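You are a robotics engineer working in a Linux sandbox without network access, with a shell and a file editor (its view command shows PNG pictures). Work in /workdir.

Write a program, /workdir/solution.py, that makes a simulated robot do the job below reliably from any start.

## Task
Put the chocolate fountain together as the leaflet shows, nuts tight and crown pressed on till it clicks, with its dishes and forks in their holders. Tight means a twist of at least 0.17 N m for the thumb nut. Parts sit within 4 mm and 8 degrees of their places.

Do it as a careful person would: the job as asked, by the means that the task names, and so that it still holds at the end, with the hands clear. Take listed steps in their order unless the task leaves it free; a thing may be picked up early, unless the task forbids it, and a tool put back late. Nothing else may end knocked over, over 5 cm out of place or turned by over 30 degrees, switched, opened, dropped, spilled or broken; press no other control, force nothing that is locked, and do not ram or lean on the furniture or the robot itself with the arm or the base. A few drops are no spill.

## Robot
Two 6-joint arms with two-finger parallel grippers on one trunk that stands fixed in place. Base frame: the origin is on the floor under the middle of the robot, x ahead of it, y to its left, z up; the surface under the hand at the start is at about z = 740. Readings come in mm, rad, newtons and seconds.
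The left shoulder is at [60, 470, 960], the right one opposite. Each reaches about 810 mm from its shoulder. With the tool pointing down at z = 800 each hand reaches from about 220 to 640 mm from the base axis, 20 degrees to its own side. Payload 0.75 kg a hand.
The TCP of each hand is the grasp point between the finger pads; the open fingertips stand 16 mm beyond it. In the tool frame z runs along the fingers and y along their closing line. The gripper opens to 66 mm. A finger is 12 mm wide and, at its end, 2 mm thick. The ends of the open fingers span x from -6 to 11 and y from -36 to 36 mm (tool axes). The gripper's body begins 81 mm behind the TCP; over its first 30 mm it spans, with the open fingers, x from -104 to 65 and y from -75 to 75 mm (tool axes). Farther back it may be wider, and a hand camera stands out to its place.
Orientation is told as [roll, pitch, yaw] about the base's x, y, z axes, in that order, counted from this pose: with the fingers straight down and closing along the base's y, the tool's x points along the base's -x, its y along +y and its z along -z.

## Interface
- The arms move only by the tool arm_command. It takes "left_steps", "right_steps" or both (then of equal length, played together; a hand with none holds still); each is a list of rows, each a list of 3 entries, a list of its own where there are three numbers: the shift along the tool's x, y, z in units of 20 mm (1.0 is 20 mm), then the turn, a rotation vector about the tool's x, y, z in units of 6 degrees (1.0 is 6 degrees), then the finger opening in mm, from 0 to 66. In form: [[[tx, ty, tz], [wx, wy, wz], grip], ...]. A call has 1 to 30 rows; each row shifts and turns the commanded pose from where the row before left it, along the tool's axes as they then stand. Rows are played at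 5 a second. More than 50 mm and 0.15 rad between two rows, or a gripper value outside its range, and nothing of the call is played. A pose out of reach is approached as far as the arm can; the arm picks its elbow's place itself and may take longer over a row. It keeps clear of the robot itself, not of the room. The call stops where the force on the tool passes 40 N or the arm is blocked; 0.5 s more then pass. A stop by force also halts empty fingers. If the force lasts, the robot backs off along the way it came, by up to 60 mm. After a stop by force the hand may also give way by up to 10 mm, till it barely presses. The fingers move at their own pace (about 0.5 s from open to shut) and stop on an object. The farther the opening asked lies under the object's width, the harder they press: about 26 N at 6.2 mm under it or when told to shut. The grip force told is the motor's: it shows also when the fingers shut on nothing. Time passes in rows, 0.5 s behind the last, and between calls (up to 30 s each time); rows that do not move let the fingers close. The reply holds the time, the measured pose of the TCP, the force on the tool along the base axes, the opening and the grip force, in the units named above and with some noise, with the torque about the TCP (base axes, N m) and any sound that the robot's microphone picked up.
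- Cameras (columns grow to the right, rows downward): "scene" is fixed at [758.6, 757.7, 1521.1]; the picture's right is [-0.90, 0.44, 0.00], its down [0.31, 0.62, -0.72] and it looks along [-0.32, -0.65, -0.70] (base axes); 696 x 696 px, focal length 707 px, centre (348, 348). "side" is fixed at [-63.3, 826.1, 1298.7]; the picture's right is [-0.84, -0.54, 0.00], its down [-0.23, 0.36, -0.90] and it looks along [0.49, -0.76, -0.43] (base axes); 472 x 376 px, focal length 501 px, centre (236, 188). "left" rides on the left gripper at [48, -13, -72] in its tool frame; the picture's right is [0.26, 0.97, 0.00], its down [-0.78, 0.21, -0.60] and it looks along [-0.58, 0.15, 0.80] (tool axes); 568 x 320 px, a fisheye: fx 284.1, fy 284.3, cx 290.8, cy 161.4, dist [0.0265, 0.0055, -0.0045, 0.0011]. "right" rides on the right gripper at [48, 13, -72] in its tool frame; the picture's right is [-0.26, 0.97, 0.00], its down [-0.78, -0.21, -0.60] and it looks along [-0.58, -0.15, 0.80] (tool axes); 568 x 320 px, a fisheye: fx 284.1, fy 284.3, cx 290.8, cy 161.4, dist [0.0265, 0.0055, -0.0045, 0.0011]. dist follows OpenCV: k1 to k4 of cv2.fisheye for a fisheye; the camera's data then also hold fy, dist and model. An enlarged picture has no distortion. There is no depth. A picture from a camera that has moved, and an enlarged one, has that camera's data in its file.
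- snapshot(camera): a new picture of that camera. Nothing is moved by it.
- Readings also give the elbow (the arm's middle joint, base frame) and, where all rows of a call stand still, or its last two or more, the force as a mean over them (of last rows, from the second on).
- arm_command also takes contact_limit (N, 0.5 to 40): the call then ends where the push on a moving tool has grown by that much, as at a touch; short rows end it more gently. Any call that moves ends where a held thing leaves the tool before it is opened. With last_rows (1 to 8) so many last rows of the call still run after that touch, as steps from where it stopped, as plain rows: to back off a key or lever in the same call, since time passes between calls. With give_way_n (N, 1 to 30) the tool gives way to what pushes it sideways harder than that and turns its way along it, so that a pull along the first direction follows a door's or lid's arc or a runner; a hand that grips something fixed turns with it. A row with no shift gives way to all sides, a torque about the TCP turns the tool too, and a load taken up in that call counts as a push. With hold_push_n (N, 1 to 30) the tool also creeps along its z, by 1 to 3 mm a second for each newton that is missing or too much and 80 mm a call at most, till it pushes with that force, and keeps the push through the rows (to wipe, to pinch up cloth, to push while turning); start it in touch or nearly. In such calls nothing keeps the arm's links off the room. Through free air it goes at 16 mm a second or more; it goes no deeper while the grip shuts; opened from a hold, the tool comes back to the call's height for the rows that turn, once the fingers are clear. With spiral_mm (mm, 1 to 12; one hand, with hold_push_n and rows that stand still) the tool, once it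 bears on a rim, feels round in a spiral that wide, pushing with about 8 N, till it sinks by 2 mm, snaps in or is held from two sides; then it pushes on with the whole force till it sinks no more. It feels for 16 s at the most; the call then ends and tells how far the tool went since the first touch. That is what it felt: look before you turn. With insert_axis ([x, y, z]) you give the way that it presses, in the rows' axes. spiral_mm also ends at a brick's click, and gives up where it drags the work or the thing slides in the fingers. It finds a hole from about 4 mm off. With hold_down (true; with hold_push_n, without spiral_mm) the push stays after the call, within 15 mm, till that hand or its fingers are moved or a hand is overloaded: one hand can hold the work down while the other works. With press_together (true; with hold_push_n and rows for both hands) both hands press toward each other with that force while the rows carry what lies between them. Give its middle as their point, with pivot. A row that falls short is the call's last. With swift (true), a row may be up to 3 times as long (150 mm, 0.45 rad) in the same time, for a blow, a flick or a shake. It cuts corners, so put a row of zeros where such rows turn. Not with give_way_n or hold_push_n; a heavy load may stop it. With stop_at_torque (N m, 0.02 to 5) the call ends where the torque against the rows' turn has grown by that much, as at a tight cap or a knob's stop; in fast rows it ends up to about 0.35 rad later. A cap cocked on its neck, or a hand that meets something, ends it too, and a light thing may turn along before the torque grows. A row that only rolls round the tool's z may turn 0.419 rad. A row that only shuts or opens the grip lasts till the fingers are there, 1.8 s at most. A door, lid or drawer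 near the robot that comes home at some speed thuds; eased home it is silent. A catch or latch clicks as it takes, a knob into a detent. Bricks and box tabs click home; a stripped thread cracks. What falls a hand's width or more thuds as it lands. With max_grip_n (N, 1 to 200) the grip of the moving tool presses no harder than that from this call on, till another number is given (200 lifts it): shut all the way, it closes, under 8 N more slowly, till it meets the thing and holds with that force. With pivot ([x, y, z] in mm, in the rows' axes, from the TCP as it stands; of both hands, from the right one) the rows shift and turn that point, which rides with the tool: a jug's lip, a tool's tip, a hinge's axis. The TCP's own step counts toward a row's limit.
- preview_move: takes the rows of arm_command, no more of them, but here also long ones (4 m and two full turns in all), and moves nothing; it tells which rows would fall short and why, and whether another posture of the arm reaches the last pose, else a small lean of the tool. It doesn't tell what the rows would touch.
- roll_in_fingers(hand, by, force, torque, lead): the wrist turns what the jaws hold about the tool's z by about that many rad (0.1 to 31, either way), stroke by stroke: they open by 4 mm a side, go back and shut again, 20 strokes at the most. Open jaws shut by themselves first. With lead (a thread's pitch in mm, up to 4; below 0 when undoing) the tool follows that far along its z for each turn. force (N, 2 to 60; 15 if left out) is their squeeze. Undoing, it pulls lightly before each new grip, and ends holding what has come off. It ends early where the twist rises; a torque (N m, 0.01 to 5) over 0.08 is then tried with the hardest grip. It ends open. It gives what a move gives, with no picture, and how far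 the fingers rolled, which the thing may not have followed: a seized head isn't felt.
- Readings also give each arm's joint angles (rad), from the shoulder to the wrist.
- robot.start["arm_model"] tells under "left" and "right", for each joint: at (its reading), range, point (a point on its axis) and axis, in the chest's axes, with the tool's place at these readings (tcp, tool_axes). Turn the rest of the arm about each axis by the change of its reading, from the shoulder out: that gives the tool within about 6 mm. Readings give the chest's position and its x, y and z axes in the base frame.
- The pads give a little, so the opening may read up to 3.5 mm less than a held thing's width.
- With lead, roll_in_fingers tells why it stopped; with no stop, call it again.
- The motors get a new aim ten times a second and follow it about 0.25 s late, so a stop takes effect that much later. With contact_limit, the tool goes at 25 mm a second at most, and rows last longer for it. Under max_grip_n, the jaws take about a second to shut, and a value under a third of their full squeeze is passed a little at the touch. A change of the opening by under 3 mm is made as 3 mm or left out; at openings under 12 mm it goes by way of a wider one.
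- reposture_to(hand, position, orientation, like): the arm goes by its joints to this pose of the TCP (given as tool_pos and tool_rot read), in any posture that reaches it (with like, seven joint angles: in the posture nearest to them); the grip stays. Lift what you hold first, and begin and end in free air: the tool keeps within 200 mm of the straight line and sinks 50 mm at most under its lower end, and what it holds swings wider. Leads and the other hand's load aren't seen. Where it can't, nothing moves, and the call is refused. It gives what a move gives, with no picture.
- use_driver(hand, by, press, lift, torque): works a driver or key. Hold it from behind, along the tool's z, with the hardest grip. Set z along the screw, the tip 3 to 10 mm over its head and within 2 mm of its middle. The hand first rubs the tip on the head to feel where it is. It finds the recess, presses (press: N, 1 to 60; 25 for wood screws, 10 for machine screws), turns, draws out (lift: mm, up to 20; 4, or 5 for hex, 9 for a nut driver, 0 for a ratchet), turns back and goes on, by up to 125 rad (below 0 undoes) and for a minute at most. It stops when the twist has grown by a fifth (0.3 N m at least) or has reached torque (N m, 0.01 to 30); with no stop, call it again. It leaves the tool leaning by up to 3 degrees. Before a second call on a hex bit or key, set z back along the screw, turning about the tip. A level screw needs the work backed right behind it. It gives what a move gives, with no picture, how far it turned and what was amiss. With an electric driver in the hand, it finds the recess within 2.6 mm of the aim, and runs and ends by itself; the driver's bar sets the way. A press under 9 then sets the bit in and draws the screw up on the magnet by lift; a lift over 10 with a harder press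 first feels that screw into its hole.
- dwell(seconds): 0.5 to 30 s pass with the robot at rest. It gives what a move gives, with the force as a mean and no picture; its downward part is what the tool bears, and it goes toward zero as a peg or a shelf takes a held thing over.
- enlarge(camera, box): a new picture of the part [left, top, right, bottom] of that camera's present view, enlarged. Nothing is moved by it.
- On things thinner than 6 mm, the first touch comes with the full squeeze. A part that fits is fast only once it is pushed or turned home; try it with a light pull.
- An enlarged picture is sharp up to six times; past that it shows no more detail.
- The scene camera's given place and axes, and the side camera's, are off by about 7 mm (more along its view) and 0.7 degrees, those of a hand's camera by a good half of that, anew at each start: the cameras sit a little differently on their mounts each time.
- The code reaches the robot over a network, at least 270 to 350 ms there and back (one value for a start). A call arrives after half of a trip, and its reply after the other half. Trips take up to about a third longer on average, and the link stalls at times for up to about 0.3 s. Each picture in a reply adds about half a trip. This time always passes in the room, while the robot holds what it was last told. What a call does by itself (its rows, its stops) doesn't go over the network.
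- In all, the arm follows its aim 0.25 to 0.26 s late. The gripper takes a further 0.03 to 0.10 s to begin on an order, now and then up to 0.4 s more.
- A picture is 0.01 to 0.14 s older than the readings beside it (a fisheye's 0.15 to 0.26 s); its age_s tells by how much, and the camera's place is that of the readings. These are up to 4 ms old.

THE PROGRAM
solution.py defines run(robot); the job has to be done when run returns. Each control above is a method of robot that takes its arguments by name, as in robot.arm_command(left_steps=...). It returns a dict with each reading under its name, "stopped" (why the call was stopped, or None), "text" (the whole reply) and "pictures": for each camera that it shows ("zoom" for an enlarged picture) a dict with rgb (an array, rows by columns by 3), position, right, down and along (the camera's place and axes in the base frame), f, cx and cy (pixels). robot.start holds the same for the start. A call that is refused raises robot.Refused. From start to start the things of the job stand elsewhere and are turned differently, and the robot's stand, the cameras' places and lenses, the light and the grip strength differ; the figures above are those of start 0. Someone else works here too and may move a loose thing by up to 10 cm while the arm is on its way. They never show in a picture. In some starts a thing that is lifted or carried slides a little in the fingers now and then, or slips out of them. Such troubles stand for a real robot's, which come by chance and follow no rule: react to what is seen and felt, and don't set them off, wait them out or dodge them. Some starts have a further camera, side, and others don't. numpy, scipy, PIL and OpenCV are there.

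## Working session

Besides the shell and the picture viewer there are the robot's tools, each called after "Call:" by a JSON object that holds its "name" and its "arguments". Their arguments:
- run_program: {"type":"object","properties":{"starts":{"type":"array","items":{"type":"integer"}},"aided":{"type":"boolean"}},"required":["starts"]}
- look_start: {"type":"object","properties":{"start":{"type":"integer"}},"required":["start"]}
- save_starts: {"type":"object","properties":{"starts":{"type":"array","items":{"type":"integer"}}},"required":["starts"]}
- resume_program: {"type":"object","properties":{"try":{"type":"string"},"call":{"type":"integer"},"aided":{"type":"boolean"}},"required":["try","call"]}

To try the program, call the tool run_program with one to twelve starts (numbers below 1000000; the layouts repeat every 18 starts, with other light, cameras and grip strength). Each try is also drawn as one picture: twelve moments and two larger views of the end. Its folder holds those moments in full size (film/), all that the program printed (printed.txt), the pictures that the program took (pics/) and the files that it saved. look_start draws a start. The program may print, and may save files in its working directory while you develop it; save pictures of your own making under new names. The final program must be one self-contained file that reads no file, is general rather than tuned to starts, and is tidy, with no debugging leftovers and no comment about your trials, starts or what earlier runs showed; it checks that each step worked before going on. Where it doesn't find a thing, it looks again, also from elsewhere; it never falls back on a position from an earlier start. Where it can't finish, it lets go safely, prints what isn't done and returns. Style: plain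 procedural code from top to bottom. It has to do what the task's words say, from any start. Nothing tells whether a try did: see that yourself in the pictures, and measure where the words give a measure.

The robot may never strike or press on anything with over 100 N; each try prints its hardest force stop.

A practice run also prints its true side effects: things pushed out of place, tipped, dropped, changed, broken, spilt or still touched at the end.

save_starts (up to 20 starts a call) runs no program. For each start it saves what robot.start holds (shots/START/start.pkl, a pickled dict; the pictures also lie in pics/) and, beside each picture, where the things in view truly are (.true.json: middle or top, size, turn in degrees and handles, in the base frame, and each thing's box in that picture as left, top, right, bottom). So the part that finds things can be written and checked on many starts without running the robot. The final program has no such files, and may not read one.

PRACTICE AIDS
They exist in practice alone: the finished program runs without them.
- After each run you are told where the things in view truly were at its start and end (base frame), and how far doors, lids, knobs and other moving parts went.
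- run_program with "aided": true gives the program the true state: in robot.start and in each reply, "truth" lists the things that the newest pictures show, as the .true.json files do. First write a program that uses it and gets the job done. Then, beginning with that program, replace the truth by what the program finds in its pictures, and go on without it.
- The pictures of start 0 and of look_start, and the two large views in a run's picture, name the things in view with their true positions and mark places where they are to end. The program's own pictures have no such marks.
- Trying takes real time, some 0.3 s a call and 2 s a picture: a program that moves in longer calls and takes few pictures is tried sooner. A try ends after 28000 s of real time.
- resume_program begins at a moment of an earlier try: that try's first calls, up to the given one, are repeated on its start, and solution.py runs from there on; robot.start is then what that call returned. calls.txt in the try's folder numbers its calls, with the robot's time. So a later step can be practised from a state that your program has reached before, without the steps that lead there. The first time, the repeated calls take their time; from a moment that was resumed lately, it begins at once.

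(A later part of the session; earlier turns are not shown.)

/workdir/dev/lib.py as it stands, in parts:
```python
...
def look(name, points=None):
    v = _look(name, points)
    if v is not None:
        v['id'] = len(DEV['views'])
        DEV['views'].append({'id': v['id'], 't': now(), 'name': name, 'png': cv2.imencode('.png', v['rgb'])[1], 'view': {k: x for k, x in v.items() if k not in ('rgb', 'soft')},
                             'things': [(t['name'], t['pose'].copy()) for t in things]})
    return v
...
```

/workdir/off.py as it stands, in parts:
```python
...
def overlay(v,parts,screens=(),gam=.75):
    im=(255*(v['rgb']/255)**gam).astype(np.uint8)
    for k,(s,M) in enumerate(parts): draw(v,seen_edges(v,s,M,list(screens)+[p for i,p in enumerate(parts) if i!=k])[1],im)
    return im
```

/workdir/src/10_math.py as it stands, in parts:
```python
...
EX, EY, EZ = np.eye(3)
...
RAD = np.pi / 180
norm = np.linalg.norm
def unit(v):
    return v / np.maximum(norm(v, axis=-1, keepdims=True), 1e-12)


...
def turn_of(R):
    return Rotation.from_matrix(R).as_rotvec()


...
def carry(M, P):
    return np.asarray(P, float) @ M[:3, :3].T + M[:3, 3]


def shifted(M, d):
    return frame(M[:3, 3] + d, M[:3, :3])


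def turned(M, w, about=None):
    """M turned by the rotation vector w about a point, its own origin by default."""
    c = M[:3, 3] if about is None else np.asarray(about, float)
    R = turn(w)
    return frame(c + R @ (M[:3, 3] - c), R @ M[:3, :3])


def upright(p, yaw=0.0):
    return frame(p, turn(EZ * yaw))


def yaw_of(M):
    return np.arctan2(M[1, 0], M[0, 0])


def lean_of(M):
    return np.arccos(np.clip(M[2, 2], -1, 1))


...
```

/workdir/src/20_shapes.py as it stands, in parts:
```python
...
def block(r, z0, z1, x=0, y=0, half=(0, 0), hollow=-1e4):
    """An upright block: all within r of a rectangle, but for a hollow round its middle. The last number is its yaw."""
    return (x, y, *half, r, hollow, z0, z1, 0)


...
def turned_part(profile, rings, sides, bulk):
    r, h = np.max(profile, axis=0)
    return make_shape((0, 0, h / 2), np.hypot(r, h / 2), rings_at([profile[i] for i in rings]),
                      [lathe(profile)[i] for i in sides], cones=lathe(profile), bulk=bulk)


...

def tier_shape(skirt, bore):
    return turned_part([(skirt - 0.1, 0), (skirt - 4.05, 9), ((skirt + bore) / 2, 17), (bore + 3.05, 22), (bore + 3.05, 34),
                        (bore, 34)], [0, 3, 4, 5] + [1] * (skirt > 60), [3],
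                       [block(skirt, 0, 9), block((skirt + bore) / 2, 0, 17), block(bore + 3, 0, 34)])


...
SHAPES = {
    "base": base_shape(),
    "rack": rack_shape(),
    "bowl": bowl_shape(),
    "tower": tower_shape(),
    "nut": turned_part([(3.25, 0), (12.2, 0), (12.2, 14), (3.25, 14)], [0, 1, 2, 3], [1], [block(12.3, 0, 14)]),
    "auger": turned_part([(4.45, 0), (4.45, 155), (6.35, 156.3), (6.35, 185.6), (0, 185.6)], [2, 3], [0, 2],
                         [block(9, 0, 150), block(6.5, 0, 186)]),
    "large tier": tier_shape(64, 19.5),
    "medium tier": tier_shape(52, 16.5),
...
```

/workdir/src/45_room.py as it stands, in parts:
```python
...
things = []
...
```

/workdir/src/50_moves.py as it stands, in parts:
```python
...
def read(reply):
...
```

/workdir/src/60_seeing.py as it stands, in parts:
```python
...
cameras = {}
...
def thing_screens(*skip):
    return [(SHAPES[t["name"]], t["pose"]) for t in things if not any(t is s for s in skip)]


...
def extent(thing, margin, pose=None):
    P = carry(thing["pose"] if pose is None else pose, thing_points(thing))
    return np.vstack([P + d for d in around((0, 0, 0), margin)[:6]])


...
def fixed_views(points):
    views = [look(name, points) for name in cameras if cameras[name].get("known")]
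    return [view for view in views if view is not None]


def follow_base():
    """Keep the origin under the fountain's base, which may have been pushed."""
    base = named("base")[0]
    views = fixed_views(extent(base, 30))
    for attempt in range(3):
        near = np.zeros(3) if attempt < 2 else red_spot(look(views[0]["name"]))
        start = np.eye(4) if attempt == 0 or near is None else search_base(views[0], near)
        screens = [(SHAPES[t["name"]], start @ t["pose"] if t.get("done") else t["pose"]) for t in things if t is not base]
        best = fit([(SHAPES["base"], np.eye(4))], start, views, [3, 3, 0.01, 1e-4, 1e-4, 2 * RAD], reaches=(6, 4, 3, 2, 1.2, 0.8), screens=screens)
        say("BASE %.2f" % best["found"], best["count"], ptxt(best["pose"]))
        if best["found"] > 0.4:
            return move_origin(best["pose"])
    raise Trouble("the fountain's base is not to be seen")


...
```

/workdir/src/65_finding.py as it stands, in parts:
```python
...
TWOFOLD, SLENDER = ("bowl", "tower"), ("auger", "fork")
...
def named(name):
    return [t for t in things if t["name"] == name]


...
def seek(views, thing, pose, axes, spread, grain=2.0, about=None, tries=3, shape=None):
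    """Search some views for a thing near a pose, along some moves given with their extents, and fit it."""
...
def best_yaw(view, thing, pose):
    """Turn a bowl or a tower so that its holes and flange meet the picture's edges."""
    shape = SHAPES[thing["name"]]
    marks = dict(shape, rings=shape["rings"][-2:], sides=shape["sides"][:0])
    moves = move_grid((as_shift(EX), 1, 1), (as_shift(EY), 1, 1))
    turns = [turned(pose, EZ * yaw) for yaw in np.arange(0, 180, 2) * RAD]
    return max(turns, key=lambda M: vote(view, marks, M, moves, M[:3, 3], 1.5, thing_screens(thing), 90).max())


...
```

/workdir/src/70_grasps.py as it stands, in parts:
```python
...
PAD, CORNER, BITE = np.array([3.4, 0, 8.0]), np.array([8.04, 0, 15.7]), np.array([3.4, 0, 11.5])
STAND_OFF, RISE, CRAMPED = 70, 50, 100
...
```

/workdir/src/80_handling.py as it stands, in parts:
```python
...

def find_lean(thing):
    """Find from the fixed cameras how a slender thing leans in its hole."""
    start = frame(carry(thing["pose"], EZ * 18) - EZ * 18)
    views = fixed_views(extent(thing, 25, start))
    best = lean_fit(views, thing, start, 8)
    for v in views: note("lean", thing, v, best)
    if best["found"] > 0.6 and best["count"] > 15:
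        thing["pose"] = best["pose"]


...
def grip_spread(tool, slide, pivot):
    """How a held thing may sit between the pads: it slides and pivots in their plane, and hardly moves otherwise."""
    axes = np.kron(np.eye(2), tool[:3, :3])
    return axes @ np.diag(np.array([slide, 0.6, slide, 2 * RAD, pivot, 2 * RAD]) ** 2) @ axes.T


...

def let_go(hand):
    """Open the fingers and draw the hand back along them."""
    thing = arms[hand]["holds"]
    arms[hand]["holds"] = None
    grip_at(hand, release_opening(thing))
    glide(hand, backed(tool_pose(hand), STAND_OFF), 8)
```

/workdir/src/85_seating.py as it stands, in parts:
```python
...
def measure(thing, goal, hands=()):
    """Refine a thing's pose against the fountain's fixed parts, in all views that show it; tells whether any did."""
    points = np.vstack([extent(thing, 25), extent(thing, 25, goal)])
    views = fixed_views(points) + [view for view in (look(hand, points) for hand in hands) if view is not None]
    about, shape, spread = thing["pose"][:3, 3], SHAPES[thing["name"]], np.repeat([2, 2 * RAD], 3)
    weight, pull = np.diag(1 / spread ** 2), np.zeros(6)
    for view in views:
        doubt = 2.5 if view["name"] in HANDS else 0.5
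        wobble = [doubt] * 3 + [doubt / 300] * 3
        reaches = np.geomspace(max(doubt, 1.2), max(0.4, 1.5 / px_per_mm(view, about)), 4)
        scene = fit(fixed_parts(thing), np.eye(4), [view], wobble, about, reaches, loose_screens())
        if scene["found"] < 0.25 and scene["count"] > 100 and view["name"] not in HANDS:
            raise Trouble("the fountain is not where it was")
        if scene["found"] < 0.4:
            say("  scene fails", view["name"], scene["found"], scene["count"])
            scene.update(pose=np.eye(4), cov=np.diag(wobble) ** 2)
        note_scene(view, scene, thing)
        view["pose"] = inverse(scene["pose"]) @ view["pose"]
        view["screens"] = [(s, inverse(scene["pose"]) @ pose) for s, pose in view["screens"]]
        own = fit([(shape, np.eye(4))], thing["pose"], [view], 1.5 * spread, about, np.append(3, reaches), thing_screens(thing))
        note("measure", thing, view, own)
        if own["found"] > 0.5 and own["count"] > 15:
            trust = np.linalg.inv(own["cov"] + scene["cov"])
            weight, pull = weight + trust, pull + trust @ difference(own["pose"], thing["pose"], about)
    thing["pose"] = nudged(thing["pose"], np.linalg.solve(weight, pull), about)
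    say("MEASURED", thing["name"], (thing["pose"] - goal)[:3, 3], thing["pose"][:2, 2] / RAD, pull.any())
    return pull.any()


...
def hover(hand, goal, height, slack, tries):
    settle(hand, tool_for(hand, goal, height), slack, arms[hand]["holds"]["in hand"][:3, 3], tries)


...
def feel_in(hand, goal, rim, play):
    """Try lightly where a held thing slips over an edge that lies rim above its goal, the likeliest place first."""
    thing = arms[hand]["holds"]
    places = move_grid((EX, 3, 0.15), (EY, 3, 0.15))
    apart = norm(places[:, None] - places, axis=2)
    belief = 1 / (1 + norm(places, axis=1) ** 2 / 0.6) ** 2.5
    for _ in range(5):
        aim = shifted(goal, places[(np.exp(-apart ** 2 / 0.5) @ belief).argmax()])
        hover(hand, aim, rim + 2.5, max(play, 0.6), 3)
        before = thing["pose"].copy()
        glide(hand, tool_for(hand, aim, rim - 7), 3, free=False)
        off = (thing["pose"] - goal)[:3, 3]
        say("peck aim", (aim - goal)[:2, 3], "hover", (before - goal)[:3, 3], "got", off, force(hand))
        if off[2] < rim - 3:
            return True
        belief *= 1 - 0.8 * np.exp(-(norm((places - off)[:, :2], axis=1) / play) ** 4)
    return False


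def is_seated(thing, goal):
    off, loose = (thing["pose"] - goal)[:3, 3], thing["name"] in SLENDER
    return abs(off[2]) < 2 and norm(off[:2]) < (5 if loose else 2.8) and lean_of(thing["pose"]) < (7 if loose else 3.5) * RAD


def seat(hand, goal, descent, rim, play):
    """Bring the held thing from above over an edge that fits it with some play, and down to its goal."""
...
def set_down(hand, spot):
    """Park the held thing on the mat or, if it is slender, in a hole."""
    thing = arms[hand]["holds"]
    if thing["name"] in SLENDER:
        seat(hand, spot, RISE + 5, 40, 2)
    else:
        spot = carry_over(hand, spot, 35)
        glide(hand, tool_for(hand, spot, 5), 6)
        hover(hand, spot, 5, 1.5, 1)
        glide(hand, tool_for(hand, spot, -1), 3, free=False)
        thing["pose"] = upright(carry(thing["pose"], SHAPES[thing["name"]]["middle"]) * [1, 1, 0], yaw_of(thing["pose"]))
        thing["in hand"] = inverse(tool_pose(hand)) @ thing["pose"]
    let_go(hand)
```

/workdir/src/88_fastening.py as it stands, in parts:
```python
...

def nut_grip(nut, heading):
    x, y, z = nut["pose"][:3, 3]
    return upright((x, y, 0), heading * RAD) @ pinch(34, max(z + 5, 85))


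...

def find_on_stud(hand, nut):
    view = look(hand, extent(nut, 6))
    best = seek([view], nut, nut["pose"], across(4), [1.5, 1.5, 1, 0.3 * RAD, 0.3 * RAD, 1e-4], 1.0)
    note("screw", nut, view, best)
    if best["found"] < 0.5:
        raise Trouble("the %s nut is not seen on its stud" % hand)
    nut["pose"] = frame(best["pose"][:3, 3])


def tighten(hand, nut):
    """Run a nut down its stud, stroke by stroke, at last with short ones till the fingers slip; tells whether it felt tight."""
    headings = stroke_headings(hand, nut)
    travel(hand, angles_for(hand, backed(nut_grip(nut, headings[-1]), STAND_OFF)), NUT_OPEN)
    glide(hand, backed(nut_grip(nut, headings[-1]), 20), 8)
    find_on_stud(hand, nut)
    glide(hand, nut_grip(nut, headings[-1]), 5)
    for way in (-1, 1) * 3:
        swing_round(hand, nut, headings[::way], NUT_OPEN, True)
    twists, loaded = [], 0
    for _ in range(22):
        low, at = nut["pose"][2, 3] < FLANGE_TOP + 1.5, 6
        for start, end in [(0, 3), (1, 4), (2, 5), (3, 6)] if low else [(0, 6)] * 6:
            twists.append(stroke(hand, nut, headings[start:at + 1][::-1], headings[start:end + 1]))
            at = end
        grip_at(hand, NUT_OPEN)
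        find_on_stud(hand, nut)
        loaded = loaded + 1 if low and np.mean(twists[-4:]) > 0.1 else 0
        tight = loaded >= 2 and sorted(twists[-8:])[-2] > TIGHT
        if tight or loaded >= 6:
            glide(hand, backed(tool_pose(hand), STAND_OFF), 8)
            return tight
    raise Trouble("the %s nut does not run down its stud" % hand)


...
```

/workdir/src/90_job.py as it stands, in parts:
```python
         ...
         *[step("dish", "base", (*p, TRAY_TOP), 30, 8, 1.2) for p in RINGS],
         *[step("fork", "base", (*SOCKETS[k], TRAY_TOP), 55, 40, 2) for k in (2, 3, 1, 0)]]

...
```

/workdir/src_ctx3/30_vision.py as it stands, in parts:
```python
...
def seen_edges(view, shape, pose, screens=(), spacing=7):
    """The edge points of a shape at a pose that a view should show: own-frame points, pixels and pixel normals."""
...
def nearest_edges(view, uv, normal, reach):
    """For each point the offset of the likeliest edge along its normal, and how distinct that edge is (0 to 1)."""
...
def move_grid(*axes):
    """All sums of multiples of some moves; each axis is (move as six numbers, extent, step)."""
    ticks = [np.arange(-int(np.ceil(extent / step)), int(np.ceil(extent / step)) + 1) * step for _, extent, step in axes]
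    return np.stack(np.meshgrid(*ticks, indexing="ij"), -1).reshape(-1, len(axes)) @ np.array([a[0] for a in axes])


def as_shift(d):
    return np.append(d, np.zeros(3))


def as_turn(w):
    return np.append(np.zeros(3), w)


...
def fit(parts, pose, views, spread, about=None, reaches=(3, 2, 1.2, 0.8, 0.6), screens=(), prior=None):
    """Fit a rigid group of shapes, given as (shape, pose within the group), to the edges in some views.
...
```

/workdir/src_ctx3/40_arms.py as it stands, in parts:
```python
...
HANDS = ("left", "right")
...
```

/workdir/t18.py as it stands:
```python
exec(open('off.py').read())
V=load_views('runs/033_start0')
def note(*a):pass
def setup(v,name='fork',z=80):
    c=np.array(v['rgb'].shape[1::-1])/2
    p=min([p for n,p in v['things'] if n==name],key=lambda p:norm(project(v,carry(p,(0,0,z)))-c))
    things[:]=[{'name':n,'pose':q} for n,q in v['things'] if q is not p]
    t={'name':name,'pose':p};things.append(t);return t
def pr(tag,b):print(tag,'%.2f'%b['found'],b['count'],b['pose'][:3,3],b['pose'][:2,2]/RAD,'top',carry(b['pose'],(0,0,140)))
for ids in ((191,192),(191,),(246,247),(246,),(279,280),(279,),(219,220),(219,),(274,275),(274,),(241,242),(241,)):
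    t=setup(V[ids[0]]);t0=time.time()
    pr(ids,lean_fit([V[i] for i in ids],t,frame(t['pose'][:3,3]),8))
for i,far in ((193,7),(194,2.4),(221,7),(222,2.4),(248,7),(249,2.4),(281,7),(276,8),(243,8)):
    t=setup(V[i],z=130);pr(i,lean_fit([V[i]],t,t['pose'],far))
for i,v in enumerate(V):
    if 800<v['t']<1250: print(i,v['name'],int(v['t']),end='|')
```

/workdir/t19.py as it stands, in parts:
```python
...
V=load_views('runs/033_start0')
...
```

View /workdir/pics/m2.png

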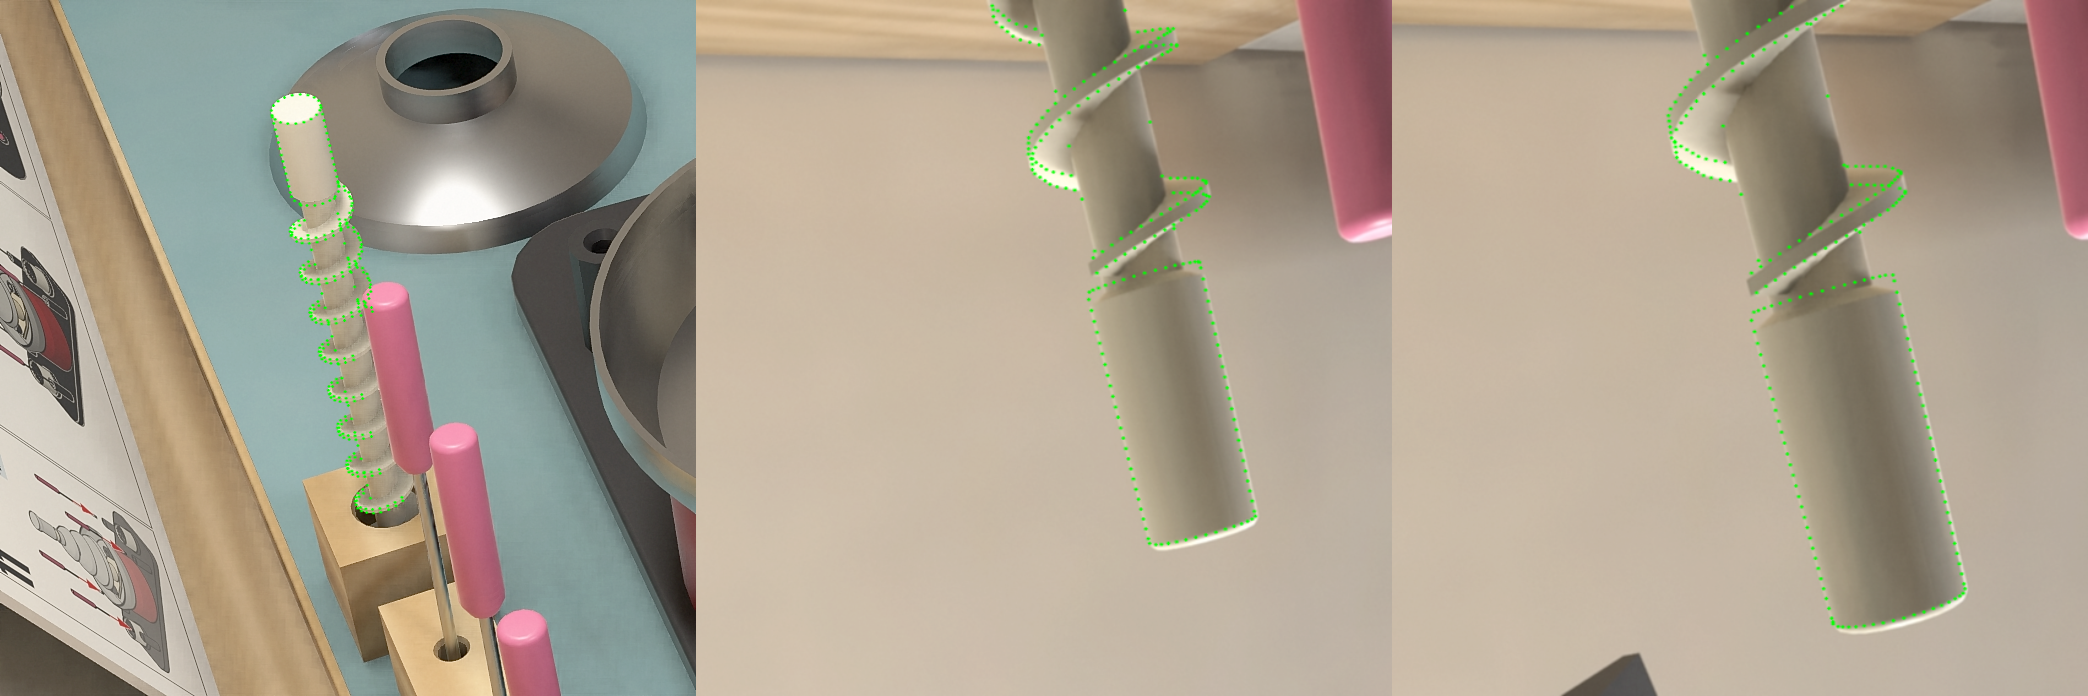

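```bash
cd /workdir && cat > t20.py <<'E'
exec(open('t19.py').read().split("if __name__")[0])
def mk(P):
    zh,pitch,ph,r,th,rh,rs,rt,zt=P
    S=turned_part([(rs,0),(rs,zh-1.5),(rh,zh),(rh,zt-.6),(rt,zt),(0,zt)],[2,4],[0,2],[block(9,0,150),block(6.5,0,186)])
    z=np.arange(157,8,-pitch/12);a=(z-157)/pitch*2*np.pi+ph;L=[]
    for dz in (0,-th):
        Q=np.column_stack([r*np.cos(a),r*np.sin(a),z+dz]);L+=list(zip(Q,Q[1:]))
    return dict(S,lines=np.array(L))
P=np.array([159.2,14.5,4.71,9,1.5,6.45,4.45,6,185.9])
SC={i:[(SHAPES[n],M) for n,M in V[i]['things'] if n!='auger'] for i in (56,57,58,59)}
poses={i:fit([(mk(P),np.eye(4))],p,[V[i]],[2,2,1,.01,.01,1e-4],screens=SC[i])['pose'] for i in SC}
def score(P):
    S=mk(P);o=[]
    for i,p in poses.items():
        v=V[i];b=fit([(S,np.eye(4))],p,[v],[1,1,.5,.01,.01,1e-4],reaches=(1,.6),screens=SC[i])
        Q,uv,n,w=seen_edges(v,S,b['pose'],SC[i]);off,d=nearest_edges(v,uv,n,4)
        o.append(np.mean(d/(1+(off/.8)**2)))
    return np.mean(o)
best=score(P)
for it in range(2):
  for k,st in enumerate((.3,.05,.06,.1,.15,.05,.05,.2,.2)):
    for sg in (1,-1):
        while True:
            Q=P.copy();Q[k]+=sg*st;s=score(Q)
            if s>best:best,P=s,Q
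            else:break
  print(P,best)
S=mk(P);ims=[]
for ids in ((65,66),(65,),(69,70),(69,),(72,73),(72,),(67,),(60,),(74,)):
    v=V[ids[0]];q=[M for n,M in v['things'] if n=='auger'][0]
    things[:]=[{'name':n,'pose':M} for n,M in v['things'] if n!='auger']
    b=seek([V[i] for i in ids],{'name':'auger'},q,[(as_turn(e),5*RAD) for e in (EX,EY)]+[(as_shift(EZ),2)],[2,2,2,2*RAD,2*RAD,5*RAD],1.0,carry(q,(0,0,178)),4,S)
    print(ids,'%.2f'%b['found'],b['count'],b['pose'][:3,3],b['pose'][:2,2]/RAD,yaw_of(b['pose'])/RAD,'was',q[:3,3],q[:2,2]/RAD)
    if ids in((65,66),(72,73),(67,)):
        im=overlay(v,[(S,b['pose'])],thing_screens());ims.append(cv2.resize(im,(696,696)))
cv2.imwrite('pics/m2.png',np.hstack(ims)[...,::-1])
E
python3 t20.py
```

```text
[159.5   14.6    4.65   9.     1.2    6.45   4.5    6.2  185.9 ] 0.5997414569815119
[159.5   14.65   4.65   9.1    1.2    6.45   4.5    6.4  185.9 ] 0.6141218180966821
(65, 66) 0.61 528 [-12.44  -3.3  246.32] [4.   1.41] -30.171768575071898 was [  0.28   1.36 247.02] [-0.03 -0.24]
(65,) 0.61 277 [-12.55  -3.61 246.22] [4.02 1.48] -29.897832189989664 was [  0.28   1.36 247.02] [-0.03 -0.24]
(69, 70) 0.59 524 [-17.03  -5.91 256.85] [5.08 1.95] -30.193102873778432 was [-10.54  -4.87 257.87] [3.29 1.51]
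(69,) 0.60 280 [-17.31  -6.77 256.59] [5.17 2.25] -30.201539377751306 was [-10.54  -4.87 257.87] [3.29 1.51]
(72, 73) 0.60 531 [ -5.45   0.74 245.95] [1.18 0.1 ] -30.535940342424023 was [ -0.83   1.61 246.9 ] [ 0.34 -0.19]
(72,) 0.60 281 [ -5.34   1.22 246.28] [1.22 0.12] -30.24202264550963 was [ -0.83   1.61 246.9 ] [ 0.34 -0.19]
(67,) 0.74 181 [-12.33  -4.04 246.83] [3.71 1.45] -29.279896764839435 was [  0.28   1.36 247.02] [-0.03 -0.24]
(60,) 0.77 224 [153.   -50.54  50.97] [-0.05 -0.08] 1.1968981171722155 was [154.08 -49.32  51.53] [-0.17  0.04]
(74,) 0.73 184 [ -5.88  -0.37 246.32] [1.06 0.14] -29.115911142022412 was [ -0.83   1.61 246.9 ] [ 0.34 -0.19]
```

View /workdir/pics/m2.png

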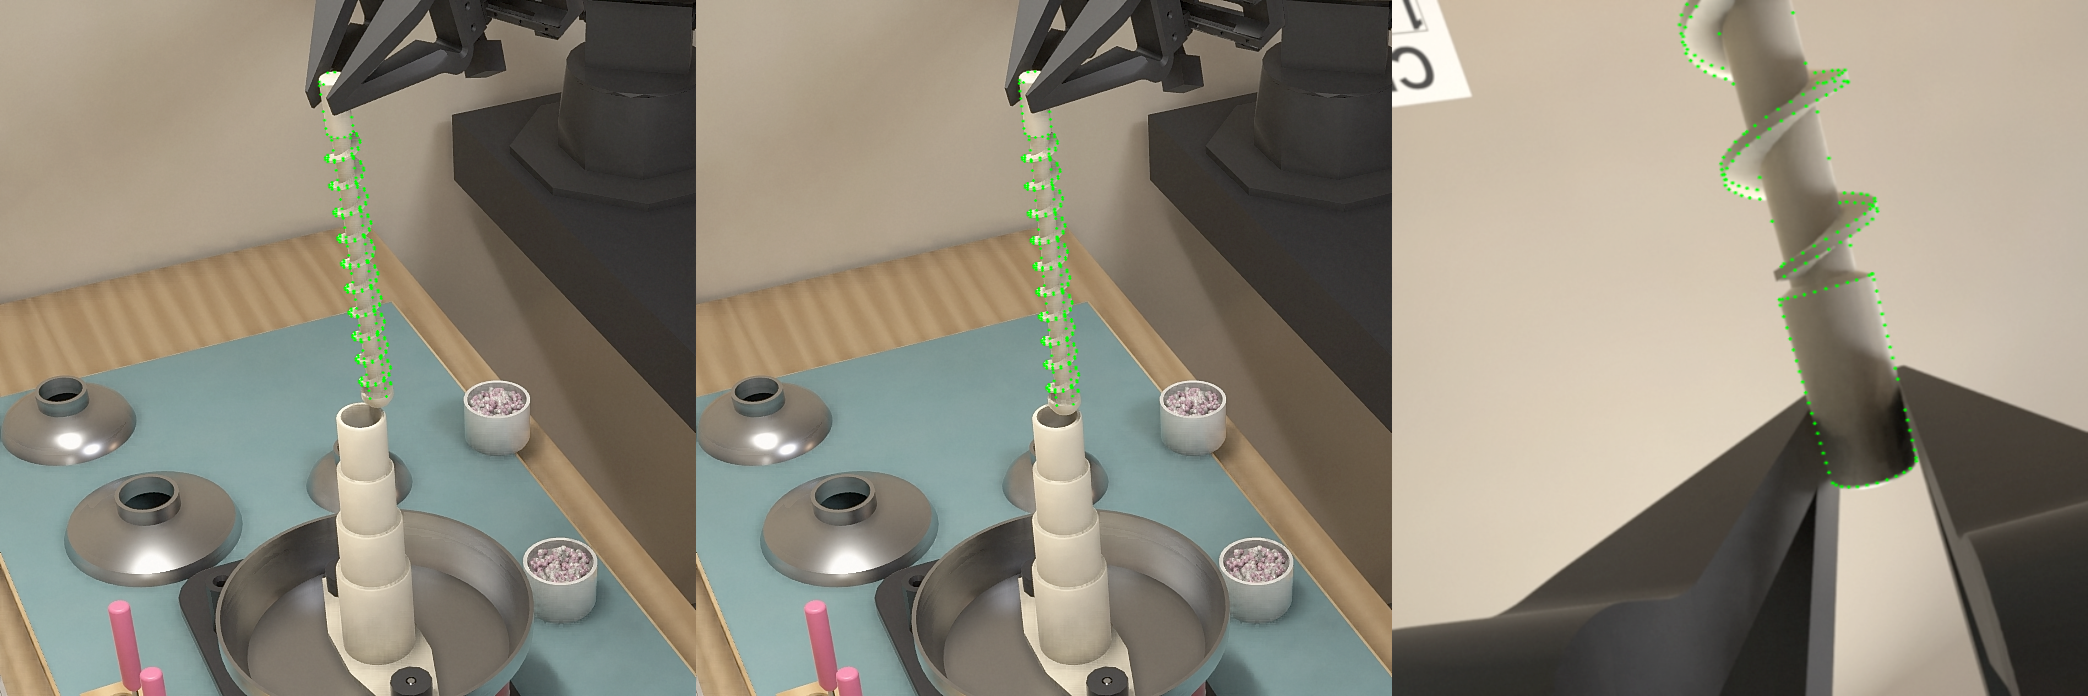

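```bash
cd /workdir && cat > ed.py <<'E'
def sub(f,a,b):
    import glob
    f=glob.glob('src/%s*'%f)[0] if '/' not in f else f
    s=open(f).read(); assert s.count(a)==1,(f,a,s.count(a))
    open(f,'w').write(s.replace(a,b))
def func(f,name,new):
    import glob,re
    f=glob.glob('src/%s*'%f)[0] if '/' not in f else f
    s=open(f).read(); a=s.index('def %s('%name); m=re.search(r'\n\n\n(?=\S)',s[a:]); b=a+m.start()+1 if m else len(s)
    open(f,'w').write(s[:a]+new.strip('\n')+'\n'+s[b:] if new.strip() else s[:a]+s[b+2:])
E
python3 - <<'E'
from ed import *
sub('20','''    "auger": turned_part([(4.45, 0), (4.45, 155), (6.35, 156.3), (6.35, 185.6), (0, 185.6)], [2, 3], [0, 2],
                         [block(9, 0, 150), block(6.5, 0, 186)]),
''','''    "auger": auger_shape(),
''')
sub('20','''def tier_shape(''','''def auger_shape():
    shape = turned_part([(4.5, 0), (4.5, 158), (6.45, 159.5), (6.45, 185.3), (6.2, 185.9), (0, 185.9)], [2, 4], [0, 2],
                        [block(9, 0, 157), block(6.5, 0, 186)])
    a = -np.arange(126) * np.pi / 6
    flights = [np.column_stack([9.05 * np.sin(a), -9.05 * np.cos(a), top + a / (2 * np.pi) * 14.6]) for top in (157.1, 155.8)]
    return dict(shape, lines=np.array([pair for flight in flights for pair in zip(flight, flight[1:])]))


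def tier_shape(''')
sub('65','''"""Turn a bowl or a tower so that its holes and flange meet the picture's edges."""''','''"""Turn a thing so that its holes, flange or flight meet the picture's edges."""''')
sub('65','np.arange(0, 180, 2) * RAD]\n    return max','np.arange(0, 180 if thing["name"] in TWOFOLD else 360, 2) * RAD]\n    return max')
func('80','lean_fit','''
def lean_fit(views, thing, start, far, pivot=18):
    """The best fit of a slender thing that leans by up to far (degrees) from a pose, about a height on its axis."""
    leans = [(as_turn(e), far * RAD) for e in (EX, EY)]
    return seek(views, thing, start, leans, [1.5, 1.5, 1] + [2 * RAD] * 3, 1.0, carry(start, EZ * pivot), 6)
''')
func('80','find_lean','''
def find_lean(thing, hands=()):
    """Find how a slender thing leans in its hole."""
    start = upright(carry(thing["pose"], EZ * 18) - EZ * 18, yaw_of(thing["pose"]))
    views = views_of(extent(thing, 25, start), hands)
    if thing["name"] == "auger" and not hands:
        start = best_yaw(views[0], thing, start)
    best = lean_fit(views, thing, start, 8)
    for v in views: note("lean", thing, v, best)
    if best["found"] > 0.5 and best["count"] > 15:
        thing["pose"] = best["pose"]
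''')
func('60','fixed_views','''
def views_of(points, hands=()):
    """Pictures of some points from the fixed cameras and from some hands."""
    views = [look(name, points) for name in cameras if cameras[name].get("known") or name in hands]
    return [view for view in views if view is not None]
''')
sub('60','fixed_views(extent(base, 30))','views_of(extent(base, 30))')
sub('85','''    points = np.vstack([extent(thing, 25), extent(thing, 25, goal)])
    views = fixed_views(points) + [view for view in (look(hand, points) for hand in hands) if view is not None]
''','''    views = views_of(np.vstack([extent(thing, 25), extent(thing, 25, goal)]), hands)
    if thing["name"] in SLENDER:
        best = lean_fit([view for view in views if view["name"] not in HANDS], thing, thing["pose"], 3, 145)
        if best["found"] > 0.5 and best["count"] > 30:
            thing["pose"] = best["pose"]
''')
sub('85','own["found"] > 0.5 and','own["found"] > 0.45 and')
sub('85','''    places = move_grid((EX, 3, 0.15), (EY, 3, 0.15))
    apart = norm(places[:, None] - places, axis=2)
    belief = 1 / (1 + norm(places, axis=1) ** 2 / 0.6) ** 2.5
    for _ in range(5):
        aim = shifted(goal, places[(np.exp(-apart ** 2 / 0.5) @ belief).argmax()])
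        hover(hand, aim, rim + 2.5, max(play, 0.6), 3)
''','''    size = max(play, 0.75)
    places = move_grid((EX, 4, 0.2), (EY, 4, 0.2)) * size
    covers = np.exp(-1.1 * (norm(places[:, None] - places, axis=2) / size) ** 2)
    belief = 1 / (1 + (norm(places, axis=1) / size) ** 2) ** 2.5
    for _ in range(5):
        aim = shifted(goal, places[(covers @ belief).argmax()])
        hover(hand, aim, rim + 2 + size, np.clip(play, 0.6, 1.3), 3)
''')
sub('85','abs(off[2]) < 2 and norm(off[:2]) < (5 if loose else 2.8) and lean_of(thing["pose"]) < (7 if loose else 3.5) * RAD',
 'abs(off[2]) < 2 + loose and norm(off[:2]) < (5 if loose else 2.8) and lean_of(thing["pose"]) < (7.5 if loose else 3.5) * RAD')
sub('90','''            let_go(hand)
            measure(thing, goal, [hand])
''','''            let_go(hand)
            if thing["name"] in SLENDER:
                find_lean(thing, [hand])
            measure(thing, goal, [hand])
''')
sub('90','55, 40, 2) for k','55, 40, 2.5) for k')
sub('85','seat(hand, spot, RISE + 5, 40, 2)','seat(hand, spot, RISE + 5, 40, 2.5)')
# nut push-back
s=open('src/88_fastening.py').read()
s=s.replace('''def nut_grip(nut, heading):
    x, y, z = nut["pose"][:3, 3]
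''','''def nut_grip(nut, heading):
    x, y, z = nut["pose"][:3, 3] + nut.get("nudge", 0)
''')
s=s.replace('''    twists, loaded = [], 0
''','''    twists, loaded, home = [], 0, nut["pose"][:3, 3]
''')
s=s.replace('''        find_on_stud(hand, nut)
        loaded =''','''        find_on_stud(hand, nut)
        nut["nudge"] = np.clip(0.4 * (home - nut["pose"][:3, 3]), -1.2, 1.2) * [1, 1, 0]
        loaded =''')
open('src/88_fastening.py','w').write(s)
E
cat > t21.py <<'E'
exec(open('t18.py').read().split("for ids in")[0])
t=setup(V[56],'auger');t0=time.time()
for i in (56,57): print(yaw_of(best_yaw(V[i],t,turned(t['pose'],EZ*1.)))/RAD,time.time()-t0)
for ids in ((56,57),(56,)): pr(ids,lean_fit([V[i] for i in ids],t,t['pose'],8))
for i,far in ((58,7),(59,2.4)):
    t=setup(V[i],'auger');pr(i,lean_fit([V[i]],t,t['pose'],far))
for ids in ((65,66),(65,),(66,),(72,73),(72,),(75,76),(78,79),(81,82)):
    t=setup(V[ids[0]],'auger');pr(ids,lean_fit([V[i] for i in ids],t,t['pose'],4,175))
for ids in ((197,198),(197,),(200,201),(200,),(203,204),(203,),(228,229),(228,),(235,236),(235,),(255,256),(255,),(258,259),(258,)):
    v=V[ids[0]];things[:]=[{'name':n,'pose':q} for n,q in v['things']];t=min(named('fork'),key=lambda t:abs(t['pose'][1,3]+124)+abs(t['pose'][0,3]-(64 if 220<ids[0]<245 else -64)))
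    print(t['pose'][:3,3],end=' ');pr(ids,lean_fit([V[i] for i in ids],t,t['pose'],3,145))
E
python3 t21.py
```

```text
-19.270681243625884 3.4187591075897217
22.7293187563741 5.597217082977295
(56, 57) 0.71 478 [153.27 -50.35  -0.66] [-0.01 -0.09] top [153.25 -50.57 139.34]
(56,) 0.70 302 [153.38 -49.62   0.25] [0.02 0.14] top [153.43 -49.29 140.25]
58 0.71 214 [153.52 -49.51   0.13] [-0.22 -0.41] top [152.99 -50.51 140.13]
59 0.70 216 [153.62 -49.17   0.01] [-0.35 -0.75] top [152.77 -51.   140.  ]
(65, 66) 0.60 541 [-12.33  -2.76 246.52] [3.98 1.26] top [ -2.61   0.33 386.14]
(65,) 0.57 288 [-11.66  -0.86 246.87] [3.8  0.71] top [ -2.38   0.88 386.55]
(66,) 0.60 255 [-14.88   0.31 247.27] [4.83 0.09] top [ -3.07   0.53 386.77]
(72, 73) 0.58 542 [ -5.35   1.29 246.19] [ 1.18 -0.04] top [ -2.46   1.19 386.16]
(72,) 0.60 288 [ -4.98   2.4  246.65] [ 1.16 -0.16] top [ -2.15   2.01 386.62]
(75, 76) 0.58 19 [  9.02 -18.14  77.04] [-2.87  5.87] top [  2.01  -3.79 216.12]
(78, 79) 0.88 56 [-3.23 -7.18 75.86] [0.79 2.97] top [ -1.3    0.06 215.66]
(81, 82) 0.00 0 [ 0.26  0.94 76.03] [-0.28  0.31] top [ -0.43   1.7  216.02]
[ -63.52 -120.62   70.5 ] (197, 198) 0.80 62 [ -61.2  -130.59   69.3 ] [0.63 3.87] top [ -59.66 -121.14  208.97]
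[ -63.52 -120.62   70.5 ] (197,) 0.73 11 [ -55.31 -116.16   70.79] [-2.03 -2.75] top [ -60.26 -122.87  210.54]
[ -63.78 -121.79   55.53] (200, 201) 0.91 85 [ -67.72 -117.2    54.41] [ 2.31 -2.43] top [ -62.08 -123.13  194.17]
[ -63.78 -121.79   55.53] (200,) 0.93 38 [ -66.08 -112.31   55.68] [ 1.76 -4.12] top [ -61.78 -122.38  195.25]
[ -63.02 -127.59   13.63] (203, 204) 0.95 55 [ -64.5  -123.76   12.72] [ 0.38 -1.11] top [ -63.58 -126.48  152.7 ]
[ -63.02 -127.59   13.63] (203,) 0.99 10 [ -65.91 -129.05   13.67] [0.94 1.11] top [ -63.61 -126.35  153.63]
[  64.68 -123.82   56.97] (228, 229) 0.84 113 [  66.16 -115.77   57.42] [-0.71 -3.25] top [  64.42 -123.72  197.18]
[  64.68 -123.82   56.97] (228,) 0.76 103 [  66.15 -116.04   57.27] [-0.71 -3.16] top [  64.42 -123.76  197.04]
[  64.28 -123.13   56.08] (235, 236) 0.82 115 [  64.19 -123.09   56.24] [-0.02  0.51] top [  64.15 -121.85  196.23]
[  64.28 -123.13   56.08] (235,) 0.76 102 [  65.41 -117.17   56.45] [-0.65 -2.57] top [  63.83 -123.46  196.3 ]
[ -64.2  -124.28   58.29] (255, 256) 0.92 78 [ -63.79 -122.75   57.15] [ 0.05 -0.33] top [ -63.66 -123.54  197.15]
[ -64.2  -124.28   58.29] (255,) 0.85 32 [ -61.08 -115.04   58.58] [-1.05 -3.5 ] top [ -63.64 -123.58  198.29]
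[ -60.67 -127.04   13.2 ] (258, 259) 0.94 54 [ -64.38 -122.62   12.53] [ 0.58 -1.54] top [ -62.97 -126.39  152.47]
[ -60.67 -127.04   13.2 ] (258,) 0.99 9 [ -67.03 -131.03   13.35] [1.71 2.1 ] top [ -62.84 -125.9   153.2 ]
```

```bash
cd /workdir && cat > t22.py <<'E'
exec(open('t18.py').read().split("for ids in")[0])
for ids,h in (((197,198),199),((200,201),202),((210,211),212),((213,214),215),((225,226),227),((228,229),230),((232,233),234),((235,236),237),((252,253),254),((255,256),257),((265,266),267),((268,269),270)):
    v=V[ids[0]];things[:]=[{'name':n,'pose':q} for n,q in v['things']];t=min(named('fork'),key=lambda t:abs(t['pose'][1,3]+124)+abs(t['pose'][0,3]-(64 if 220<ids[0]<245 else -64)))
    print('--',t['pose'][:3,3]);pr(ids,lean_fit([V[i] for i in ids],t,t['pose'],4,145))
    tool=V[h]['screens'][0 if V[h]['name']=='left' else 4][1]
    axes = [(as_shift(tool[:3, 0]), 4), (as_shift(tool[:3, 2]), 4), (as_turn(tool[:3, 1]), 10*RAD)]
    b=seek([V[h]],t,t['pose'],axes,grip_spread(tool,2,4*RAD),2,carry(tool,PAD));pr('   hand   ',b)
    t['pose']=b['pose']
    d=unit((t['pose'][:3,3]-v['pose'][:3,3])*[1,1,0])
    pr('   +scene ',seek([v],t,t['pose'],[(as_turn(d),3*RAD)],[1.5,1.5,1,1*RAD,1*RAD,.02],1.,carry(t['pose'],EZ*145)))
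E
python3 t22.py
```

```text
-- [ -63.52 -120.62   70.5 ]
(197, 198) 0.80 62 [ -61.2  -130.59   69.3 ] [0.63 3.87] top [ -59.66 -121.14  208.97]
   hand    0.90 70 [ -66.02 -119.17   69.62] [ 3.39 -2.14] top [ -57.73 -124.4   209.27]
   +scene  0.93 31 [ -69.5  -118.53   70.08] [ 5.14 -2.59] top [ -56.95 -124.86  209.38]
-- [ -63.78 -121.79   55.53]
(200, 201) 0.91 85 [ -67.72 -117.2    54.41] [ 2.31 -2.43] top [ -62.08 -123.13  194.17]
   hand    0.89 70 [ -64.29 -119.23   53.46] [ 0.52 -1.3 ] top [ -63.02 -122.41  193.42]
   +scene  0.91 40 [ -68.12 -118.75   53.86] [ 2.44 -1.8 ] top [ -62.14 -123.15  193.66]
-- [ -61.85 -124.94   66.3 ]
(210, 211) 0.89 80 [ -64.92 -122.64   66.02] [ 0.79 -0.9 ] top [ -63.   -124.85  205.99]
   hand    0.88 61 [ -69.1  -119.98   65.81] [ 3.1  -2.29] top [ -61.53 -125.58  205.49]
   +scene  0.89 37 [ -65.05 -121.88   65.72] [ 0.86 -1.43] top [ -62.96 -125.36  205.66]
-- [ -64.74 -123.67   56.81]
(213, 214) 0.91 87 [ -65.35 -122.69   56.22] [ 0.31 -0.62] top [ -64.6  -124.2   196.21]
   hand    0.87 62 [ -68.33 -120.87   56.  ] [ 2.03 -1.53] top [ -63.37 -124.61  195.86]
   +scene  0.85 42 [ -65.71 -122.16   56.01] [ 0.52 -0.94] top [ -64.44 -124.45  195.99]
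-- [  64.92 -119.09   69.18]
(225, 226) 0.84 119 [  68.46 -111.46   70.48] [-2.11 -5.47] top [  63.31 -124.82  209.75]
   hand    0.89 91 [  67.9  -110.32   70.51] [-2.   -6.26] top [  63.01 -125.61  209.58]
   +scene  0.81 103 [  68.61 -110.62   70.32] [-2.21 -6.1 ] top [  63.2  -125.53  209.42]
-- [  64.68 -123.82   56.97]
(228, 229) 0.84 113 [  66.16 -115.77   57.42] [-0.71 -3.25] top [  64.42 -123.72  197.18]
   hand    0.84 82 [  63.25 -123.04   56.1 ] [0.91 1.05] top [  65.48 -120.46  196.05]
   +scene  0.72 110 [  64.34 -124.91   56.61] [0.25 1.5 ] top [  64.96 -121.25  196.56]
-- [  61.06 -128.53   66.19]
(232, 233) 0.82 119 [  62.84 -127.12   66.02] [0.99 1.85] top [  65.27 -122.61  205.93]
   hand    0.84 88 [  64.71 -118.53   65.9 ] [ 0.08 -2.03] top [  64.91 -123.48  205.81]
   +scene  0.78 100 [  64.25 -119.8    66.23] [ 0.32 -1.79] top [  65.03 -124.18  206.16]
-- [  64.28 -123.13   56.08]
(235, 236) 0.82 115 [  64.19 -123.09   56.24] [-0.02  0.51] top [  64.15 -121.85  196.23]
   hand    0.85 81 [  65.3  -117.46   55.76] [-0.15 -0.97] top [  64.93 -119.83  195.74]
   +scene  0.66 108 [  65.06 -118.97   56.52] [-0.27 -0.81] top [  64.39 -120.96  196.51]
-- [ -64.17 -124.74   66.64]
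(252, 253) 0.91 91 [ -67.05 -122.66   66.41] [ 1.49 -1.06] top [ -63.41 -125.25  206.34]
   hand    0.87 69 [ -62.28 -125.6    65.76] [-1.14  0.6 ] top [ -65.06 -124.13  205.72]
   +scene  0.65 37 [ -63.45 -125.67   65.9 ] [-0.37  0.41] top [ -64.35 -124.67  205.9 ]
-- [ -64.2  -124.28   58.29]
(255, 256) 0.92 78 [ -63.79 -122.75   57.15] [ 0.05 -0.33] top [ -63.66 -123.54  197.15]
   hand    0.84 52 [ -72.21 -118.15   57.2 ] [ 4.47 -3.08] top [ -61.28 -125.66  196.57]
   +scene  0.32 40 [ -66.89 -119.79   56.7 ] [ 2.22 -2.32] top [ -61.47 -125.46  196.48]
-- [ -67.33 -121.72   62.87]
(265, 266) 0.84 91 [ -65.41 -122.25   63.4 ] [ 0.72 -0.56] top [ -63.64 -123.61  203.38]
   hand    0.85 67 [ -64.74 -123.1    62.79] [ 0.32 -0.08] top [ -63.96 -123.28  202.79]
   +scene  0.74 47 [ -65.77 -123.49   63.03] [ 0.83 -0.12] top [ -63.74 -123.78  203.02]
-- [ -63.43 -124.03   57.45]
(268, 269) 0.93 78 [ -63.69 -123.61   56.79] [-0.17 -0.23] top [ -64.11 -124.17  196.79]
   hand    0.84 68 [ -59.67 -126.86   56.21] [-1.88  1.19] top [ -64.25 -123.95  196.1 ]
   +scene  0.86 33 [ -64.31 -125.76   56.26] [0.05 0.62] top [ -64.2  -124.26  196.25]
```

```bash
cd /workdir && cat > t23.py <<'E'
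exec(open('t18.py').read().split("for ids in")[0])
S=SHAPES['fork'];ims=[]
for ids,h in (((197,198),199),((200,201),202),((210,211),212),((213,214),215),((225,226),227),((228,229),230),((232,233),234),((235,236),237),((252,253),254),((255,256),257),((265,266),267),((268,269),270)):
    v=V[ids[0]];things[:]=[{'name':n,'pose':q} for n,q in v['things']];t=min(named('fork'),key=lambda t:abs(t['pose'][1,3]+124)+abs(t['pose'][0,3]-(64 if 220<ids[0]<245 else -64)))
    ref=lean_fit([V[i] for i in ids],t,t['pose'],4,145)['pose']
    tool=V[h]['screens'][0 if V[h]['name']=='left' else 4][1];out=[]
    w=dict(V[h],doubt=0.01)
    for d in (-3,0,3):
        st=turned(t['pose'],tool[:3,1]*d*RAD,carry(tool,PAD))
        b=fit([(S,np.eye(4))],st,[w],grip_spread(tool,3,20*RAD),carry(tool,PAD),(2,1.2,.8,.5,.4,.3,.3,.3))
        e=turn_of(b['pose'][:3,:3]@ref[:3,:3].T)@tool[:3,:3]/RAD
        out+=[e[1],b['found']]
    print(h,np.array(out),(b['pose']-ref)[:3,3], np.sqrt(tool[:3,1]@b['cov'][3:,3:]@tool[:3,1])/RAD)
    if h in(199,230,257): ims.append(overlay(w,[(S,b['pose'])]))
cv2.imwrite('pics/m2.png',np.hstack(ims)[...,::-1])
E
python3 t23.py
```

```text
199 [5.55 0.79 5.56 0.79 6.64 0.71] [-6.25 12.34  1.21] 1.4358924823684158
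202 [ 0.45  0.67  0.48  0.67 -1.47  0.81] [ 2.44 -1.53 -0.95] 1.060404600162028
212 [0.62 0.78 0.62 0.78 0.67 0.79] [-1.15  0.79 -0.33] 1.7398404776158753
215 [-0.08  0.8   1.29  0.79  1.42  0.78] [-2.22  1.37 -0.27] 1.6273441938023367
227 [2.26 0.83 2.3  0.83 2.34 0.83] [-1.97 -3.26 -1.04] 1.4221172230326278
230 [1.04 0.8  1.04 0.8  3.01 0.86] [-2.58 -5.65 -0.56] 1.272996696939386
234 [-0.59  0.84 -0.55  0.84 -0.52  0.84] [-0.59  2.3   0.08] 1.3515023317235928
237 [-3.49  0.79 -3.46  0.79 -2.79  0.79] [ 1.67  7.64 -0.47] 1.1457518233560238
254 [-1.43  0.82 -1.4   0.83 -1.4   0.82] [ 2.35 -1.54 -0.91] 1.0122393101742742
257 [1.44 0.78 1.48 0.78 1.5  0.78] [-3.34  0.87 -0.15] 1.2760497763164502
267 [-0.04  0.76 -0.26  0.76  0.2   0.76] [-0.72  0.01 -0.52] 1.6026274294995428
270 [0.64 0.79 0.44 0.77 0.61 0.79] [-0.99  0.17  0.04] 1.6095184362008075
```

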